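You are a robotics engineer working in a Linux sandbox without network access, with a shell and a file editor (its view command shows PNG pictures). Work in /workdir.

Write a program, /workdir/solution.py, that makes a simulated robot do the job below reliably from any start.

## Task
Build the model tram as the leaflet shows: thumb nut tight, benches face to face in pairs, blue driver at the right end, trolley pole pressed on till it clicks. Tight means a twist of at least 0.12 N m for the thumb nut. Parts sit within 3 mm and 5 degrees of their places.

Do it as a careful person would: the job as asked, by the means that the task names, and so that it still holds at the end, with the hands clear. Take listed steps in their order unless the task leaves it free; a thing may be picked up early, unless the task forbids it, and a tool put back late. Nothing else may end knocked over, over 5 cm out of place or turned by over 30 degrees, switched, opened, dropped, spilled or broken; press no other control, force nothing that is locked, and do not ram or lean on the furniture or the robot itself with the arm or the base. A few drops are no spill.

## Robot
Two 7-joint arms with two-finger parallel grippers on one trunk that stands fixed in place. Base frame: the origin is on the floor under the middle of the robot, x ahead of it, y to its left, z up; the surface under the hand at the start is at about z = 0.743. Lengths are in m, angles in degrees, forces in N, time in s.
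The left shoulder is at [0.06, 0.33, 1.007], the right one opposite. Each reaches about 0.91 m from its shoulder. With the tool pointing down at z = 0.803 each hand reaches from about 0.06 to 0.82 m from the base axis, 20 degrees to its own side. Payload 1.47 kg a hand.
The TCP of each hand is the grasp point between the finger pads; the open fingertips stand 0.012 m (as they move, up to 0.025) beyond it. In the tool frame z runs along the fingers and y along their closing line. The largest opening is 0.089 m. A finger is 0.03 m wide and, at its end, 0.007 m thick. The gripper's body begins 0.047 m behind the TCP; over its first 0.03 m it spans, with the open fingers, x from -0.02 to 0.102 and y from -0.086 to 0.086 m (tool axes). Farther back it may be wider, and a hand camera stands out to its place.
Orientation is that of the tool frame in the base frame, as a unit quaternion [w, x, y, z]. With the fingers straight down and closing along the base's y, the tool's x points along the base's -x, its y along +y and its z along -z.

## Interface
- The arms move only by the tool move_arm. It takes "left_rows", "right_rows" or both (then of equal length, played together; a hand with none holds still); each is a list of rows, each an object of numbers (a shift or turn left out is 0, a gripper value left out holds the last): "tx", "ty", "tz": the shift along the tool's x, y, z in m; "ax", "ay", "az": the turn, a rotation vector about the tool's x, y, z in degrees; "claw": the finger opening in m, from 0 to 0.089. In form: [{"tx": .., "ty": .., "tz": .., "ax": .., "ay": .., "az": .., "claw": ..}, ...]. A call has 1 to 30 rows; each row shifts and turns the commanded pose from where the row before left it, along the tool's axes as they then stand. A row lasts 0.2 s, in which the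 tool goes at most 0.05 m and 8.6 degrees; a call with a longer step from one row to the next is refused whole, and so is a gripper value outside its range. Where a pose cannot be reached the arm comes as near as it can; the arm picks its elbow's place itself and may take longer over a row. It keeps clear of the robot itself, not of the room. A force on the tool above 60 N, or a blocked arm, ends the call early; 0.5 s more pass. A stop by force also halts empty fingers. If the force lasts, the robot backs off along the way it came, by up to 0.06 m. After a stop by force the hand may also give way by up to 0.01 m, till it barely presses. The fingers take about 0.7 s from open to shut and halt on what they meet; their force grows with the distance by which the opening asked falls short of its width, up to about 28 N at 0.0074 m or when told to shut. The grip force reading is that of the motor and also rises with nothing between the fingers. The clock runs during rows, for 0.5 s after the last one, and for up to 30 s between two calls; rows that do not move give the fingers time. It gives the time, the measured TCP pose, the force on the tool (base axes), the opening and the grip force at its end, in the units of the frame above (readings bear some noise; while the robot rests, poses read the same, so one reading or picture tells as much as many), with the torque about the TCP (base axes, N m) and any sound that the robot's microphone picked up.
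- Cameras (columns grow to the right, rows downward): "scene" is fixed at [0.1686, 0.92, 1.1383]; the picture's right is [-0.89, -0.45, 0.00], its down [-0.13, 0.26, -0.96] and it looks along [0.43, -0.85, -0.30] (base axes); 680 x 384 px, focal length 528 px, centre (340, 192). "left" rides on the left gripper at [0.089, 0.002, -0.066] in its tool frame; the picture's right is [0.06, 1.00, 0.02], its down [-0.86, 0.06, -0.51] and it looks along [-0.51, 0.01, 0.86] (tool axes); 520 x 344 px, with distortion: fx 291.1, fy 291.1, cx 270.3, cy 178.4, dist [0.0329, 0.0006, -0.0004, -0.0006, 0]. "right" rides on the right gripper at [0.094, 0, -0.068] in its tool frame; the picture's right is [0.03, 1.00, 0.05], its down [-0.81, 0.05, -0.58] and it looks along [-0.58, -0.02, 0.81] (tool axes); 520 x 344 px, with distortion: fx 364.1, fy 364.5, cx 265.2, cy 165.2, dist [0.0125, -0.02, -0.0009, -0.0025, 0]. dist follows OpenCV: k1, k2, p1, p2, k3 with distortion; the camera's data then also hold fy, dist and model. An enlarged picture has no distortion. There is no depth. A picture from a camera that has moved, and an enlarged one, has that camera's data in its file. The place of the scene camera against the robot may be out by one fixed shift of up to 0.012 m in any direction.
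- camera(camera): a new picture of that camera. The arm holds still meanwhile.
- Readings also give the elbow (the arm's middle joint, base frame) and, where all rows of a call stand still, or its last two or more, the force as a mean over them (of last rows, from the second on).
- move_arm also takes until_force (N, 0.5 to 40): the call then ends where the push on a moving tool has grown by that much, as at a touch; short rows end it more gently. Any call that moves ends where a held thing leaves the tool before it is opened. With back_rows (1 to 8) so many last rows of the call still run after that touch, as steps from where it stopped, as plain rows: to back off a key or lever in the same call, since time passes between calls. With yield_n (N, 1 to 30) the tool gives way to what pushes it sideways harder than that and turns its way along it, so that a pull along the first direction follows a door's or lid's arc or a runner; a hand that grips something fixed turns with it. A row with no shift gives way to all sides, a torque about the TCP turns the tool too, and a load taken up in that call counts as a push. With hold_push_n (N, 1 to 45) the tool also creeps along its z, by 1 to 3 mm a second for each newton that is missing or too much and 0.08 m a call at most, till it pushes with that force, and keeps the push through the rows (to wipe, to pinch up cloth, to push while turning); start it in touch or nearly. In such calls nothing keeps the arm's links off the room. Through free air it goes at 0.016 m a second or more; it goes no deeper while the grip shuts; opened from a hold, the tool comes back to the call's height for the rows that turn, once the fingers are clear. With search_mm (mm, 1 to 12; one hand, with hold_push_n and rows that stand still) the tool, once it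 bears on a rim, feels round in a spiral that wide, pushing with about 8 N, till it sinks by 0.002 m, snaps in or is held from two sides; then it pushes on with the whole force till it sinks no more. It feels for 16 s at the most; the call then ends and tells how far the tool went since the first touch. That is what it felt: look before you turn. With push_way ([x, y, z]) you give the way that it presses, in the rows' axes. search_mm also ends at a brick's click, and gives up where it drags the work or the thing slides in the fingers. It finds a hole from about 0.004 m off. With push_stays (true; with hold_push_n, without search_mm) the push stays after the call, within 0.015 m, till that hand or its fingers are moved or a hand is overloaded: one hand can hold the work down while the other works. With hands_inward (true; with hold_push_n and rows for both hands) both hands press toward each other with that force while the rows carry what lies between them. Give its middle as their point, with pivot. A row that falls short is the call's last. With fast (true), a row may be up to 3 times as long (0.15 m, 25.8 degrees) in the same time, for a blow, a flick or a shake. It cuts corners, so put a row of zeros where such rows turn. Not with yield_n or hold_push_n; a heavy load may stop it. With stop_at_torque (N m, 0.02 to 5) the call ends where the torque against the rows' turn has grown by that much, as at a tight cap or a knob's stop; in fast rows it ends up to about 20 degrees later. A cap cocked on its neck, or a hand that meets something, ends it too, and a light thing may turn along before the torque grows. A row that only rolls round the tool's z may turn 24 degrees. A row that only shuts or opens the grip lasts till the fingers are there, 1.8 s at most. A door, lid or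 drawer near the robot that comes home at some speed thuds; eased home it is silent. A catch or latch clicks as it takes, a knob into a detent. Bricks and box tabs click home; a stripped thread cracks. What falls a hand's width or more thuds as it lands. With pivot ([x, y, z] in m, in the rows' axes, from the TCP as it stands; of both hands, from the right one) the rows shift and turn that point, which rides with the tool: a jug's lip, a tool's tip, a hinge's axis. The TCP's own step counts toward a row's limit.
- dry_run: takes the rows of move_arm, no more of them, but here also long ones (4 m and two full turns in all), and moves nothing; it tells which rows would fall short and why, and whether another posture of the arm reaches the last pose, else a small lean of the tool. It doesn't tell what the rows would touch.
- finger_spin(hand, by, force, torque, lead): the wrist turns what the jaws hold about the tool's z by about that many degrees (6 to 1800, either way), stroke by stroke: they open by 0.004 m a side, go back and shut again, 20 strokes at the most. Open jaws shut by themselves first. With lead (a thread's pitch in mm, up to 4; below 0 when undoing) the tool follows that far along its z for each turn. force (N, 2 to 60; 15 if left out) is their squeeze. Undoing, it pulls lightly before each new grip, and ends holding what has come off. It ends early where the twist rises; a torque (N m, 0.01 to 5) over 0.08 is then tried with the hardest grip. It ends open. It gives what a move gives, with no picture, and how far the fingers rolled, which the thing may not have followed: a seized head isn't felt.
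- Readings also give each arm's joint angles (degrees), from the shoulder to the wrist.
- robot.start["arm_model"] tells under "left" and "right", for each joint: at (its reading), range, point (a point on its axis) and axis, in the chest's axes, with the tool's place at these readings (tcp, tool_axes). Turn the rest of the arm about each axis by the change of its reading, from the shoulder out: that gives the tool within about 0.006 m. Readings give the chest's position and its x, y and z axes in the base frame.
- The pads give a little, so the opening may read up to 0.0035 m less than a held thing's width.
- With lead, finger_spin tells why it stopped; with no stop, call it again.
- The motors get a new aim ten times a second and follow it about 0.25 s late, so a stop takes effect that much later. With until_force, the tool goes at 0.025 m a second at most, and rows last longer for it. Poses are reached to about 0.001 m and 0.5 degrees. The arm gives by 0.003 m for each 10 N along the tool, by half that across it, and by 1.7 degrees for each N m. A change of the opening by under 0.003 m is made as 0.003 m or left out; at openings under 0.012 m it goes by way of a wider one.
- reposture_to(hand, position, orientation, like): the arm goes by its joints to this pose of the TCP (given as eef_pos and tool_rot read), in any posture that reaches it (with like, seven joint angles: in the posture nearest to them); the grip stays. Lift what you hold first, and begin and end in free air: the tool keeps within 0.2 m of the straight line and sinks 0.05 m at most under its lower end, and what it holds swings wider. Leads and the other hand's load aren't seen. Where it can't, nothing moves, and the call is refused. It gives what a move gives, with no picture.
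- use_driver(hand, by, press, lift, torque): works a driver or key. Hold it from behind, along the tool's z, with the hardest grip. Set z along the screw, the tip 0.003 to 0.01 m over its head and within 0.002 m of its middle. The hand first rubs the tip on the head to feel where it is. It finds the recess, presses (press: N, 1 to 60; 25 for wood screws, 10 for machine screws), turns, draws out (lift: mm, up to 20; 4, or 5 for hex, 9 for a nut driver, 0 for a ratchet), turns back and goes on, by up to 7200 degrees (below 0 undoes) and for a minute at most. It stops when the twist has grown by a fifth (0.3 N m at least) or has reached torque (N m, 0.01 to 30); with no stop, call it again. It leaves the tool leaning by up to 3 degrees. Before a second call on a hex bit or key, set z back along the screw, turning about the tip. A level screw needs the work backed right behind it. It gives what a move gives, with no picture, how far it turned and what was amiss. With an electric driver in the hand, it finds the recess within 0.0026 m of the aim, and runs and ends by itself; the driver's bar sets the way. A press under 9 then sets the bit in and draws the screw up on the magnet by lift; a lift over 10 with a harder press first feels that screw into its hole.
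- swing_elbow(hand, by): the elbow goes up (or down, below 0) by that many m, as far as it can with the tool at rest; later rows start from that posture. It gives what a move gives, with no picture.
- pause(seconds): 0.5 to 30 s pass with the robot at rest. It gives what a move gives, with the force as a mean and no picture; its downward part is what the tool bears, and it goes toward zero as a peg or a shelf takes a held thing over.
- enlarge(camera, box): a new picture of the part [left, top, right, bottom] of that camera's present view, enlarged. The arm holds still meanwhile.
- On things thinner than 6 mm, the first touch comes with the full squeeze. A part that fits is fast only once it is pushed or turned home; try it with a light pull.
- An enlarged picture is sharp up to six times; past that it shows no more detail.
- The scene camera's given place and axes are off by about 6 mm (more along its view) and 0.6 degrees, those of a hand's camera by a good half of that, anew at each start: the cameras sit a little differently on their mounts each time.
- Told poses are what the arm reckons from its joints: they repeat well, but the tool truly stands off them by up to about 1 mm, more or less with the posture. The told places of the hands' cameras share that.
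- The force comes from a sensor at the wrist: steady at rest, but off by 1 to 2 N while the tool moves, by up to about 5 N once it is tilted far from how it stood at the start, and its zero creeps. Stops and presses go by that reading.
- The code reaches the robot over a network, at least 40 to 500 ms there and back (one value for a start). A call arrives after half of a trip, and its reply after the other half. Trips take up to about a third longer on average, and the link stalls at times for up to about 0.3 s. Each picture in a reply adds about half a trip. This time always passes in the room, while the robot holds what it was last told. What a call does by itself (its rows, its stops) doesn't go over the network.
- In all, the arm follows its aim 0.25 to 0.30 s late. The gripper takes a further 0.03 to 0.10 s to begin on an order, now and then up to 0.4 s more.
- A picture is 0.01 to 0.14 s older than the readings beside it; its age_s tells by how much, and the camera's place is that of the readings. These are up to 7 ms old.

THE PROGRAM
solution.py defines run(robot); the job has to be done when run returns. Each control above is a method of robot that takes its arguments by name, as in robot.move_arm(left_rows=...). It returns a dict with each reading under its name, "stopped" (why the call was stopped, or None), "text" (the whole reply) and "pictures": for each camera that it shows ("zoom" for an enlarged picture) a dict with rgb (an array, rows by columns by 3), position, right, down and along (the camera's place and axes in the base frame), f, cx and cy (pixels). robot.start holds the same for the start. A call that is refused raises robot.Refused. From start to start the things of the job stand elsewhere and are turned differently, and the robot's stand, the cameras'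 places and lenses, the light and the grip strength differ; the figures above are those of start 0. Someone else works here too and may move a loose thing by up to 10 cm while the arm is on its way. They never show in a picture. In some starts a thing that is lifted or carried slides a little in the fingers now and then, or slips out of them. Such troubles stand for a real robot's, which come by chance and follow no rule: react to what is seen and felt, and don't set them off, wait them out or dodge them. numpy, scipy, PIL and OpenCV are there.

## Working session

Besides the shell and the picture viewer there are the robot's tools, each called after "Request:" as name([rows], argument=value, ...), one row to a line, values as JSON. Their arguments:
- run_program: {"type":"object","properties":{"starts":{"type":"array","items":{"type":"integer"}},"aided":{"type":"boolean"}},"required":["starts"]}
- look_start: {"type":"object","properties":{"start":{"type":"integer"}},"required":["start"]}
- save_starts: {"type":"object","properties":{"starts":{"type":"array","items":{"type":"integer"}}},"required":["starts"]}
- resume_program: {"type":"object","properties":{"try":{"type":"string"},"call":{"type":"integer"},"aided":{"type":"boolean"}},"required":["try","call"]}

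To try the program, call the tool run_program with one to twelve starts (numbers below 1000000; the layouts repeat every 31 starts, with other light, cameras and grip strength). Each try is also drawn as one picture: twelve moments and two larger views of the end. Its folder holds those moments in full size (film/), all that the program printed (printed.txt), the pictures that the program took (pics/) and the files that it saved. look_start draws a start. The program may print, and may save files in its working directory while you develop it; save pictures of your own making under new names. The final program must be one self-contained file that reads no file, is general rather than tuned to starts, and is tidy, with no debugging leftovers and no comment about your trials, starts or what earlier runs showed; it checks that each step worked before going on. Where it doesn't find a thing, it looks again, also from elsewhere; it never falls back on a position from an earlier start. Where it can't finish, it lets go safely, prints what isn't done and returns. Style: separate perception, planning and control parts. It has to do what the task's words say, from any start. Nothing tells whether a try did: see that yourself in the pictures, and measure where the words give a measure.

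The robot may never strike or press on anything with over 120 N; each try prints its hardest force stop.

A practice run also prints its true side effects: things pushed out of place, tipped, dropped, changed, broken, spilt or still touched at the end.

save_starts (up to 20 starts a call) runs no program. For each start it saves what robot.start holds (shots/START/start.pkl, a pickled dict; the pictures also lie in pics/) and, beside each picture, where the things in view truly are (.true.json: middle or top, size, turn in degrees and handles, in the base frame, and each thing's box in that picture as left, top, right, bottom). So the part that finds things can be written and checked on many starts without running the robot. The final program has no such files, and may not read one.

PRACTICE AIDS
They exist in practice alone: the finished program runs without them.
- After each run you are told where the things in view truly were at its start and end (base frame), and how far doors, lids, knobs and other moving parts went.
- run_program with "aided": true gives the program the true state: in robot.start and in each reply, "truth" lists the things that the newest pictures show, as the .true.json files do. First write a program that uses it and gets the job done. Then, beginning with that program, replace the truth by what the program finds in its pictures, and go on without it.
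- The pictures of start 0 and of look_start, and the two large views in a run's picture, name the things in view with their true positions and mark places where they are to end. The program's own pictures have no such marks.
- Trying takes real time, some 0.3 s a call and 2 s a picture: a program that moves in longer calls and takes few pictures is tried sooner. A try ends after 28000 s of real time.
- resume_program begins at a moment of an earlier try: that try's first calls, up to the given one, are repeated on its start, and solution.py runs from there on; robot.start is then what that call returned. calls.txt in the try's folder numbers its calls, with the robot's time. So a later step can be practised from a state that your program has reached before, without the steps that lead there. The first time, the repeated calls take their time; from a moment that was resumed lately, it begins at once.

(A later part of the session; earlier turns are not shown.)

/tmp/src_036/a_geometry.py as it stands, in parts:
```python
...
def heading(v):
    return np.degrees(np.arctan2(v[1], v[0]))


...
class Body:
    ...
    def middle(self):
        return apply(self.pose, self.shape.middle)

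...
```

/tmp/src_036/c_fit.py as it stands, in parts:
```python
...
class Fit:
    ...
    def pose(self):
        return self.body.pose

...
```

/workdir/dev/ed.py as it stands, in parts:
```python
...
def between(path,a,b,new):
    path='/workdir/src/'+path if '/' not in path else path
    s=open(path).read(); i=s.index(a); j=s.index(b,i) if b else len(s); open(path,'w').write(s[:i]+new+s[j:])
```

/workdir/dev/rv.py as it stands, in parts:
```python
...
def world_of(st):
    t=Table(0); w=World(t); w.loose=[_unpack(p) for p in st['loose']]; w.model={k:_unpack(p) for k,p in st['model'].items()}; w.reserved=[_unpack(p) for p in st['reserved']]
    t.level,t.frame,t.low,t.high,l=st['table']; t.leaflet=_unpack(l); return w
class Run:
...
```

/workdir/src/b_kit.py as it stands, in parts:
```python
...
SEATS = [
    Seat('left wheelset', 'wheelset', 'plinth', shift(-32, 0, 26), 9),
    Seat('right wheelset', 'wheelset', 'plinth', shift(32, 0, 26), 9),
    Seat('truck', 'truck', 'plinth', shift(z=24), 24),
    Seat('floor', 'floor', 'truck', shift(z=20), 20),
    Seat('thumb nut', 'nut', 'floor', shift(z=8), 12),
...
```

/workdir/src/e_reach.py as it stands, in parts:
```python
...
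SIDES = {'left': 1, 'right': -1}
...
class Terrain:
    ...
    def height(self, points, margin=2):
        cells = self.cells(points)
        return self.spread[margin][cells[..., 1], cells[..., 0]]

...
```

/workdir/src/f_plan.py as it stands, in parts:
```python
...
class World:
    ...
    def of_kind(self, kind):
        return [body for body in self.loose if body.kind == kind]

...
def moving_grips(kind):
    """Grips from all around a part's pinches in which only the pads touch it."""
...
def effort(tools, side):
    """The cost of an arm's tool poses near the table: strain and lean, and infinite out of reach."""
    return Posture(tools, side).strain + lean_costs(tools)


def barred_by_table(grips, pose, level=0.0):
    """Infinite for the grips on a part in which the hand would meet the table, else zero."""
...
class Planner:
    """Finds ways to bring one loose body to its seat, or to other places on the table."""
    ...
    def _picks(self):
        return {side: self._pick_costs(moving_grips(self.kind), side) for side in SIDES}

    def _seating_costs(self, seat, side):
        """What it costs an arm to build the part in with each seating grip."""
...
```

```bash
cd /workdir && awk -F'[][ ]' '$2>=588' runs/039_start8/log.txt | grep -v "settled" | sed 's/  */ /g' | cut -c1-180 | head -40; grep -n "class Body" -A48 src/a_geometry.py
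```

```text
[588 943s] fit _is_seated floor q=0.81 n=239 [ 0.86 3.54 0.37 -0. -0. -0.04]
[588 943s] fit <genexpr> driver q=0.86 n=213 [-0.02 -0.89 -0.37 -0. -0. 0.06]
[588 943s] fit <genexpr> driver q=0.87 n=208 [-0.07 -1.29 -0.75 -0.45 -0.07 -0.12]
[588 943s] PLAN passenger right passenger [ 495. -303. 750.] cost 0.0 w12 lean 0 up [ 0. -0. 1.] seat
[595 954s] fit _fit_or_forget passenger q=0.83 n=305 [-1.2 0.36 -0.41 -0. 0. -0. ]
[599 960s] grasp 12.0/12 [-0.14 0. 0.32 0. -0.13 0. ] [0.5 0.5 0.4]
[602 965s] < move_arm stopped in row 16 (right hand): the held thing left the tool; the commanded pose is now the measured one
[602 965s] SETBACK the passenger slipped out of the fingers 1
[611 976s] note box [ 502. -220. 739.] -8 [-0. -0. 1.]
[622 992s] PIN passenger [ 499. -241. 740.] 25 None 0.77
[635 1016s] PIN passenger [ 505. -186. 795.] 25 (array([ 494., -164., 782.]), array([ 1. , 0. , -0.1])) 0.63
[635 1016s] note passenger [ 494. -164. 782.] 172 [ 1. 0. -0.1]
[637 1040s] END real 1015 cpu 96 elbow -0.4961
217:class Body:
218-    """A shape at a pose."""
219-
220-    def __init__(self, kind, pose, shape=None):
221-        self.kind, self.pose, self.shape = kind, pose, shape or SHAPES[kind]
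222-        self.examined = False
223-
224-    def at(self, pose):
225-        return Body(self.kind, pose, self.shape)
226-
227-    def members(self):
228-        if isinstance(self.shape, Assembly):
229-            return [member.at(self.pose @ member.pose) for member in self.shape.members]
230-        return [self]
231-
232-    def is_same(self, other):
233-        return self.kind == other.kind and norm(self.middle - other.middle) < 11
234-
235-    @property
236-    def middle(self):
237-        return apply(self.pose, self.shape.middle)
238-
239-    @property
240-    def hull(self):
241-        return apply(self.pose, self.shape.hull)
242-
243-    def surroundings(self, margin):
244-        return (self.hull[:, None] + margin * np.vstack([np.eye(3), -np.eye(3)])).reshape(-1, 3)
245-
246-
247-def cast(bodies, eye, rays):
248-    """Distance, normal, paint and body number (-1 for none) of each ray's first hit."""
249-    depth, normal = np.full(len(rays), 1e5), np.tile(Z, (len(rays), 1))
250-    paint, owner = np.full(len(rays), PAINT['table']), np.full(len(rays), -1)
251-    for number, body in enumerate(bodies):
252-        rotation = body.pose[:3, :3]
253-        d, n, p = body.shape.cast(apply(inv(body.pose), eye), rays @ rotation)
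254-        first = d < depth
255-        depth[first], normal[first], paint[first], owner[first] = d[first], n[first] @ rotation.T, p[first], number
256-    return depth, normal, paint, owner
```

```bash
cd /workdir/dev && K=0.8 python3 rv.py 039_start8 610-635
```

```text
(no output)
```

View /workdir/dev/v/a.png

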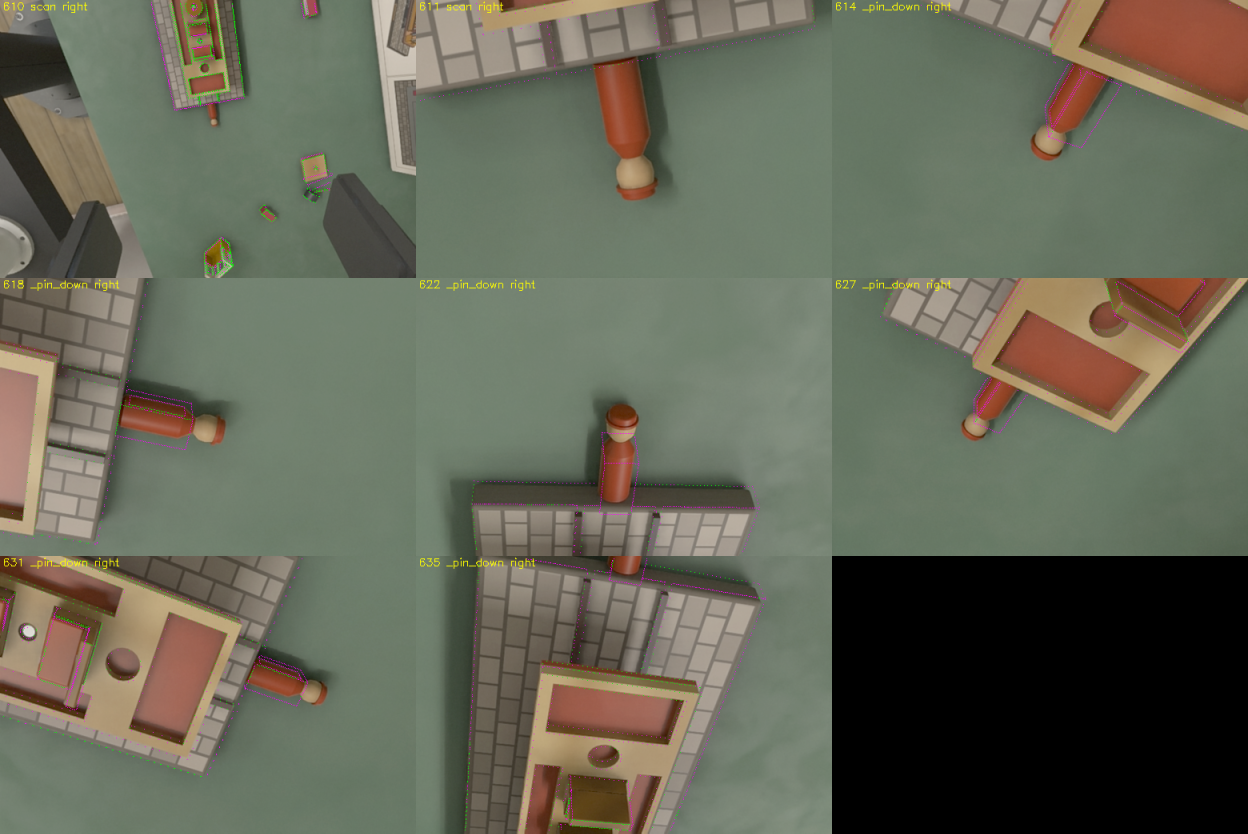

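```bash
cd /workdir/dev && cat > /tmp/q1.py <<'EOF'
from rv import *
R=Run('039_start11'); n=max(R.states); W=world_of(R.states[n]); print(n,W.table.leaflet.pose[:3,3],heading(W.table.leaflet.pose[:,0]),W.table.leaflet.shape.low,W.table.leaflet.shape.high,W.table.low,W.table.high,W.table.frame[:2,3],heading(W.table.frame[:,0]))
for b in W.loose: print(b.kind,b.middle.round(),round(heading(b.pose[:,0])),round(b.shape.radius))
b=W.of_kind('bench')[0]; P=Planner(W,b); g=moving_grips('bench')
for s in SIDES:
    e=effort(b.pose@g.poses,s); t=barred_by_table(g,b.pose,W.table.level-.2); print(s,len(e),np.isfinite(e).sum(),np.isfinite(e+t).sum(),np.isfinite(P._picks[s]).sum())
seat=[s for s in SEATS if s.name=='bench 4'][0]
for s in SIDES: print(P._seating_costs(seat,s))
EOF
python3 - < /tmp/q1.py
```

```text
544 [826.34 -46.29 736.47] -17.5 [   0. -192.    0.] [210. 226. 289.] [   0.   -684.49] [761.13 619.86] [339.25 -41.35] -5.5
tray [453. 287. 740.] 55 46
bench [ 836. -314.  751.] -3 20
roof [679. 121. 752.] 78 116
passenger [ 421. -196.  756.] 18 20
peg [456. 309. 744.] 145 34
cab [ 485. -287.  764.] -47 39
cab [ 533. -435.  764.] 134 39
peg [ 660. -405.  744.] 60 27
box [ 581. -389.  745.] 74 16
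pole [ 750. -392.  744.] -124 45
driver [ 499. -528.  756.] 39 20
box [360. -16. 745.] 90 16
stray [ 648. -427.  745.] 60 24
rack [547. 205. 741.] 86 84
side [569. 204. 769.] 86 72
side [525. 207. 769.] -94 72
left 5760 0 0 0
right 5760 279 139 0
[inf inf]
[1.5 0. ]
```

```bash
cd /workdir && grep "dry_run" runs/039_start36/log.txt | cut -c1-330 | sed -n '1p;4p;8p'; awk -F'[][ ]' '$2>=30 && $2<=50' runs/039_start36/log.txt | grep -v dry_run | sed 's/  */ /g' | cut -c1-200; awk -F'[][ ]' '$2>=736 && $2<=790' runs/039_start37/log.txt | grep -v "settled\|fit" | sed 's/  */ /g' | cut -c1-280; awk -F'[][ ]' '$2>=485 && $2<=515' runs/039_start9/log.txt | grep -v "settled" | sed 's/  */ /g' | cut -c1-180
```

```text
[42 70s]    < dry_run right hand would fall short: row 22 (row 22: the arm would meet the other arm; short by 0.01 m and 1.0 degrees; no clear posture reaches the last pose from here; it does with the tool turned by [11.0, 5.0, 9.0] degrees about the base axes)
[45 70s]    < dry_run right hand would fall short: row 22 (row 22: the arm would meet the other arm; short by 0.022 m and 3.0 degrees; no clear posture reaches the last pose from here; it does with the tool turned by [10.0, 9.0, 7.0] degrees about the base axes)
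[49 70s]    < dry_run right hand would fall short: row 21 (row 21: the arm would meet the other arm; short by 0.04 m and 5.0 degrees; no clear posture reaches the last pose from here; it does with the tool turned by [10.0, 9.0, 7.0] degrees about the base axes)
[39 66s] TABLE 4.5 [360.07 100.16] [ 0. -576.3] [745.7 724.06] [918.99 267.37 887.5 ]
[49 70s] SETBACK the right arm has no way to its goal 1
[736 1530s] PLAN left destination box left box [885. 232. 755.] cost 13.4 w12 lean 45 up [-0. -0. 1.] [760. 320. 752.] [-0. 0.3 0.9] to 25
[748 1560s] grasp 12.0/12 [ 0.34 0. 0.58 -0. 0.13 0. ] [ 0.6 -0.7 0.7]
[752 1566s] reposture left [ 11. 62. -0. 61. -43. 25. 64.] from [ 25. 62. -26. 61. -16. 25. 56.] to [ 16. 55. -8. 58. -34. 35. 60.] miss [ 0.06 -0.35 -0.03] []
[756 1576s] felt True 5.35 above goal; xy [-0.61 1.41] F [ 0.7 -0.3 1. ]
[756 1576s] note box [762. 320. 759.] 60 [-0. 0.34 0.94]
[758 1580s] PLAN left destination box left box [762. 320. 759.] cost 7.6 w12 lean 10 up [-0. 0.3 0.9] [760. 320. 752.] [-0. 0.3 0.9] to 10
[762 1591s] reposture left [ -3. 43. 0. 95. 21. 31. -47.] from [-35. 43. 38. 95. -20. 31. -24.] to [ 6. 30. -11. 91. 28. 42. -52.] miss [0.31 0.43 0.68] []
[768 1603s] grasp 12.0/12 [ 0.26 0. 0.29 -0. 0.03 0. ] [0.8 0. 0.3]
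[773 1613s] < move_arm left hand out of reach, approached as far as the arm can: row 3 (row 3: the arm is stretched; short by 0.003 m and 5.0 degrees)
[773 1613s] SETBACK the left arm fell short 1
[776 1617s] reposture left [-1. 66. -0. 36. 3. 86. 29.] from [ 8. 66. -26. 36. 26. 86. 22.] to [ 2. 58. -7. 36. 9. 91. 28.] miss [-0.1 -0.44 0.05] []
[779 1631s] felt True 5.15 above goal; xy [ 0.55 -0.23] F [1.5 0. 1.1]
[779 1631s] note box [761. 320. 759.] -150 [0. 0.26 0.97]
[485 897s] fit check_load bench q=0.90 n=509 [0.04 0.1 0.01 0.17 0.4 0.33]
[485 897s] fit check_load bench q=0.89 n=537 [-0.06 0.13 0.09 0.26 0.43 0.31]
[487 902s] felt True 5.16 above goal; xy [-0.29 0.01] F [-0.4 -1.3 0.2]
[487 902s] note bench [720. 315. 758.] 90 [0.34 0. 0.94]
[489 905s] PLAN bench 4 left bench [720. 315. 758.] cost 1.0 w24 lean 20 up [0.3 0. 0.9] seat
[493 910s] fit _fit_or_forget bench q=0.51 n=556 [ 0.23 7.49 0.14 -0. 0. 1.07]
[493 910s] SETBACK the bench lies a little differently 1
[493 910s] PLAN bench 4 left bench [720. 323. 758.] cost 1.0 w24 lean 20 up [0.3 0. 0.9] seat
[497 914s] fit _fit_or_forget bench q=0.45 n=553 [ 0.33 -0.68 -0.01 -0. -0. -2.51]
[501 921s] grasp 23.9/24 [ 0.19 0. 0.04 0. -0.11 0. ] [ 0. -0.6 0. ]
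[506 928s] fit check_load bench q=0.46 n=437 [-1.66 0.16 0.06 0.49 0.35 0.23]
[506 928s] fit check_load bench q=0.86 n=371 [ 0.8 0.18 2.67 -0.21 25.54 -0.12]
[506 928s] fit line_up floor q=0.84 n=648 [-0.19 -1.03 -0.76 -0. 0. -0.23]
[506 928s] SETBACK the bench 4 slid too far in the fingers 1
[509 941s] felt True 3.67 above goal; xy [ 0.33 -0.84] F [-0.2 -0.7 0.1]
[509 941s] note bench [480. 199. 758.] 150 [-0.43 0.01 0.9 ]
```

```bash
cd /workdir && sed -n 1,216p src/a_geometry.py; grep -h "fit _fit_or_forget" runs/039*/log.txt runs/036*/log.txt | awk '{print $6}' | sed 's/q=//' | sort -n | head -20 | tr '\n' ' '
```

```text
"""Builds the model tram of the leaflet with two arms and their hand cameras.

Lengths are in mm and angles in degrees; poses are 4 x 4 matrices in the base frame.
The parts: geometry, the kit's shapes, perception, planning, control, and the job itself.
"""
import contextlib
import functools
import itertools
import re
from dataclasses import dataclass

import cv2
import numpy as np
from numpy.linalg import inv
from scipy.ndimage import maximum_filter1d
from scipy.optimize import least_squares
from scipy.spatial import ConvexHull
from scipy.spatial.transform import Rotation


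# ======================================================================================
# Geometry
# ======================================================================================

X, Y, Z = np.eye(3)


def shift(x=0.0, y=0.0, z=0.0):
    pose = np.eye(4)
    pose[:3, 3] = x, y, z
    return pose


def turn(rotvec):
    pose = np.eye(4)
    pose[:3, :3] = cv2.Rodrigues(np.radians(np.asarray(rotvec, float)))[0]
    return pose


def rotvec_of(pose):
    return Rotation.from_matrix(pose[:3, :3]).as_rotvec(degrees=True)


def apply(pose, points):
    return np.asarray(points, float) @ pose[:3, :3].T + pose[:3, 3]


def apply_each(poses, points):
    return points @ np.swapaxes(poses[..., :3, :3], -1, -2) + poses[..., None, :3, 3]


def nudge(pose, step, about=None):
    """The pose shifted by step[:3] and turned by step[3:] (outer axes) about a point."""
    about = pose[:3, 3] if about is None else about
    return shift(*(about + step[:3])) @ turn(step[3:]) @ shift(*-about) @ pose


def gap(pose, origin, point=(0, 0, 0)):
    """The step that takes origin to pose, turning about a point that rides on them."""
    return np.r_[apply(pose, point) - apply(origin, point), rotvec_of(pose @ inv(origin))]


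def norm(v):
    return np.linalg.norm(v, axis=-1)


def dot(a, b):
    return (a * b).sum(-1, keepdims=True)


def unit(v):
    return v / np.maximum(norm(v), 1e-12)[..., None]


def wrap(angle):
    return (angle + 180.0) % 360.0 - 180.0


def heading(v):
    return np.degrees(np.arctan2(v[1], v[0]))


def angle_between(a, b):
    return np.degrees(np.arccos(np.clip(unit(a) @ unit(b), -1, 1)))


def swing(a, b):
    """The rotation vector that turns direction a into direction b."""
    axis = np.cross(a, b)
    if norm(axis) < 1e-9:
        axis = np.cross(a, X if abs(a[0]) < 0.9 else Y)
    return unit(axis) * angle_between(a, b)


class Solid:
    """A convex piece of a shape; without a paint it is cut out of the other pieces of its group."""

    def __init__(self, points, paint, group=0):
        self.points, self.paint, self.group = np.asarray(points, float), paint, group

    def moved(self, pose, group=0):
        return Solid(apply(pose, self.points), self.paint, group)

    def skin(self, spacing):
        """Points spread over the surface."""
        points = []
        for corners in self.points[ConvexHull(self.points).simplices]:
            count = int(1.5 * norm(corners - np.roll(corners, 1, 0)).max() / spacing) + 1
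            i, j = np.triu_indices(count + 1)
            points.append(np.c_[i, j - i, count - j] @ corners / count)
        points = np.vstack([self.points, *points])
        return points[np.unique(np.rint(points / spacing), axis=0, return_index=True)[1]]

    def faces_and_edges(self):
        hull = ConvexHull(self.points)
        same = np.abs(hull.equations[:, None] - hull.equations[None]).max(2) < 1e-6
        kept, face = np.unique(same.argmax(1), return_inverse=True)
        edges = [(*np.delete(corners, k), face[i], face[j])
                 for i, (corners, others) in enumerate(zip(hull.simplices, hull.neighbors))
                 for k, j in enumerate(others) if face[i] < face[j]]
        return hull.equations[kept], np.array(edges)


def span(extent):
    return (-extent / 2, extent / 2) if np.isscalar(extent) else extent


def block(xs, ys, zs, paint=None, at=(0, 0)):
    """A box; each extent is a (from, to) pair or a centred size."""
    return Solid(np.array(list(itertools.product(span(xs), span(ys), span(zs)))) + (*at, 0), paint)


def lathe(profile, paint=None, at=(0, 0), sides=16):
    """A round piece about z from (diameter, z) pairs."""
    a = np.arange(sides) * 2 * np.pi / sides
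    ring = np.c_[np.cos(a), np.sin(a), 0 * a] * np.pi / sides / np.sin(np.pi / sides) / 2
    return Solid(np.vstack([ring * d + (*at, z) for d, z in profile]), paint)


def rod(diameter, zs, paint=None, at=(0, 0), sides=16):
    return lathe([(diameter, z) for z in span(zs)], paint, at, sides)


class Shape:
    """A rigid thing made of convex pieces: it can be hit by rays and knows its edges."""

    def __init__(self, solids):
        self.solids = solids = sorted(solids, key=lambda s: s.paint is None)
        self.paints = np.array([PAINT[s.paint] for s in solids if s.paint])
        self.groups = np.array([s.group for s in solids])
        planes, edges = zip(*[s.faces_and_edges() for s in solids])
        self.first = np.cumsum([0] + [len(p) for p in planes])
        offsets = np.cumsum([0] + [len(s.points) for s in solids])
        self.planes = np.vstack(planes)
        self.vertices = np.vstack([s.points for s in solids])
        self.edges = np.vstack([e + (v, v, f, f) for e, v, f in zip(edges, offsets, self.first)])
        self.hollow = self.edges[:, 2] >= self.first[len(self.paints)]
        self.smooth = (self.planes[self.edges[:, 2], :3] * self.planes[self.edges[:, 3], :3]).sum(1) > 0.85
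        points = self.vertices[:offsets[len(self.paints)]]
        self.hull = points[ConvexHull(points).vertices]
        self.low, self.high = points.min(0), points.max(0)
        self.middle = (self.low + self.high) / 2
        self.radius = norm(self.hull - self.middle).max()

    def skin(self):
        return np.vstack([solid.skin(np.clip(self.radius / 10, 3, 25)) for solid in self.solids if solid.paint])

    def cast(self, eye, rays):
        """Distance, surface normal and paint where unit rays from one eye first hit."""
        depth, normal, paint = np.full(len(rays), np.inf), np.zeros((len(rays), 3)), np.zeros(len(rays), int)
        slabs = (np.array([self.low, self.high])[:, None] - eye) / (rays + 1e-12)
        near = np.flatnonzero(np.maximum(slabs.min(0).max(1), 0) < slabs.max(0).min(1))
        if not len(near):
            return depth, normal, paint
        slope = (self.planes[:, :3] @ rays[near].T + 1e-12).astype(np.float32)
        reach = -(self.planes @ np.r_[eye, 1]).astype(np.float32)[:, None] / slope
        entry, leave = np.where(slope < 0, reach, -np.inf), np.where(slope > 0, reach, np.inf)
        ranges = list(zip(self.first, self.first[1:]))
        t_in = np.array([entry[a:b].max(0) for a, b in ranges])
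        t_out = np.array([leave[a:b].min(0) for a, b in ranges])
        count = len(self.paints)
        t = t_in[:count]
        for cut in range(count, len(ranges)):
            akin = self.groups[:count, None] == self.groups[cut]
            t = np.where(akin & (t > t_in[cut] - 0.01) & (t < t_out[cut]), t_out[cut], t)
        t = np.where((t < t_out[:count] - 0.01) & (t > 0), t, np.inf)
        best = t.min(0)
        hit = np.isfinite(best)
        plane = (reach[:, hit] == best[hit]).argmax(0)
        depth[near], paint[near] = best, self.paints[t.argmin(0)]
        normal[near[hit]] = self.planes[plane, :3] * -np.sign(slope[plane, np.flatnonzero(hit)])[:, None]
        return depth, normal, paint

    def outline(self, eye):
        """The edges that may show from an eye, as pairs of vertex numbers."""
        facing = (self.planes @ np.r_[eye, 1] > 0)[self.edges[:, 2:]]
        sharp = ~self.smooth & (facing.any(1) | self.hollow)
        return self.edges[sharp | (~self.hollow & (facing[:, 0] != facing[:, 1])), :2]

    def distance(self, points):
        """A lower bound of each point's distance from the pieces, below zero inside."""
        count = len(self.paints)
        planes = self.planes[:self.first[count]]
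        height = planes[:, :3] @ points.T + planes[:, 3:]
        return np.min([height[a:b].max(0) for a, b in zip(self.first[:count], self.first[1:])], 0)


class Assembly(Shape):
    """The shape of several bodies that move as one."""

    def __init__(self, members):
        super().__init__([solid.moved(body.pose, k) for k, body in enumerate(members) for solid in body.shape.solids])
        self.members = members


0.03 0.07 0.17 0.21 0.24 0.27 0.27 0.28 0.29 0.32 0.32 0.32 0.32 0.33 0.34 0.35 0.36 0.37 0.39 0.40 
```

```bash
cd /workdir && grep "fit _fit_or_forget" runs/039*/log.txt runs/036*/log.txt runs/034*/log.txt | awk '{split($1,a,"/"); q=substr($6,3); n++; if (q<0.72) print a[2],$5,q} END{print n}' | sort | awk '{k=$1" "$2; v[k]=v[k]" "$3} END{for(k in v) print k,v[k]}' | sort
```

```text
034_start3 cab  0.68 0.70
034_start4 side  0.71
034_start6 cab  0.53 0.57
034_start6 wheelset  0.63 0.64 0.68 0.71
036_start11 side  0.27 0.28 0.29 0.32 0.32 0.32 0.32 0.33 0.34 0.35 0.36 0.37 0.39 0.40 0.42 0.43 0.44 0.44 0.45 0.46 0.46 0.62 0.62 0.68
036_start11 wheelset  0.68
036_start12 bench  0.07 0.45 0.68
036_start36 cab  0.69
036_start36 wheelset  0.17
036_start37 cab  0.64 0.67
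036_start37 pole  0.21 0.24 0.27 0.56
036_start37 wheelset  0.65 0.67
036_start8 bench  0.69
036_start8 plinth  0.71
036_start9 cab  0.70
039_start11 bench  0.03
039_start35 cab  0.71
039_start37 cab  0.63 0.65
039_start37 wheelset  0.68 0.69
039_start9 bench  0.45 0.51
039_start9 cab  0.71
469   
```

```bash
cd /workdir/dev && cp -r ../src /tmp/src_039 && cat ed.py && cat > /tmp/e.py <<'EOF'
from ed import *
between('a_geometry.py','''        count = len(self.paints)
        planes = self.planes[:self.first[count]]''','''

class Assembly''','''        height, count = self.planes[:, :3] @ points.T + self.planes[:, 3:], len(self.paints)
        each = np.array([height[a:b].max(0) for a, b in zip(self.first, self.first[1:])])
        return np.maximum(each[:count].min(0), -each[count:].min(0, initial=np.inf))
''')
EOF
python3 - < /tmp/e.py; sed -n 198,212p ../src/a_geometry.py
```

```text
def sub(path,a,b):
    path='/workdir/src/'+path if '/' not in path else path
    s=open(path).read(); assert s.count(a)==1,(path,s.count(a),a); open(path,'w').write(s.replace(a,b))
def between(path,a,b,new):
    path='/workdir/src/'+path if '/' not in path else path
    s=open(path).read(); i=s.index(a); j=s.index(b,i) if b else len(s); open(path,'w').write(s[:i]+new+s[j:])
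        sharp = ~self.smooth & (facing.any(1) | self.hollow)
        return self.edges[sharp | (~self.hollow & (facing[:, 0] != facing[:, 1])), :2]

    def distance(self, points):
        """A lower bound of each point's distance from the pieces, below zero inside."""
        height, count = self.planes[:, :3] @ points.T + self.planes[:, 3:], len(self.paints)
        each = np.array([height[a:b].max(0) for a, b in zip(self.first, self.first[1:])])
        return np.maximum(each[:count].min(0), -each[count:].min(0, initial=np.inf))


class Assembly(Shape):
    """The shape of several bodies that move as one."""

    def __init__(self, members):
        super().__init__([solid.moved(body.pose, k) for k, body in enumerate(members) for solid in body.shape.solids])
```

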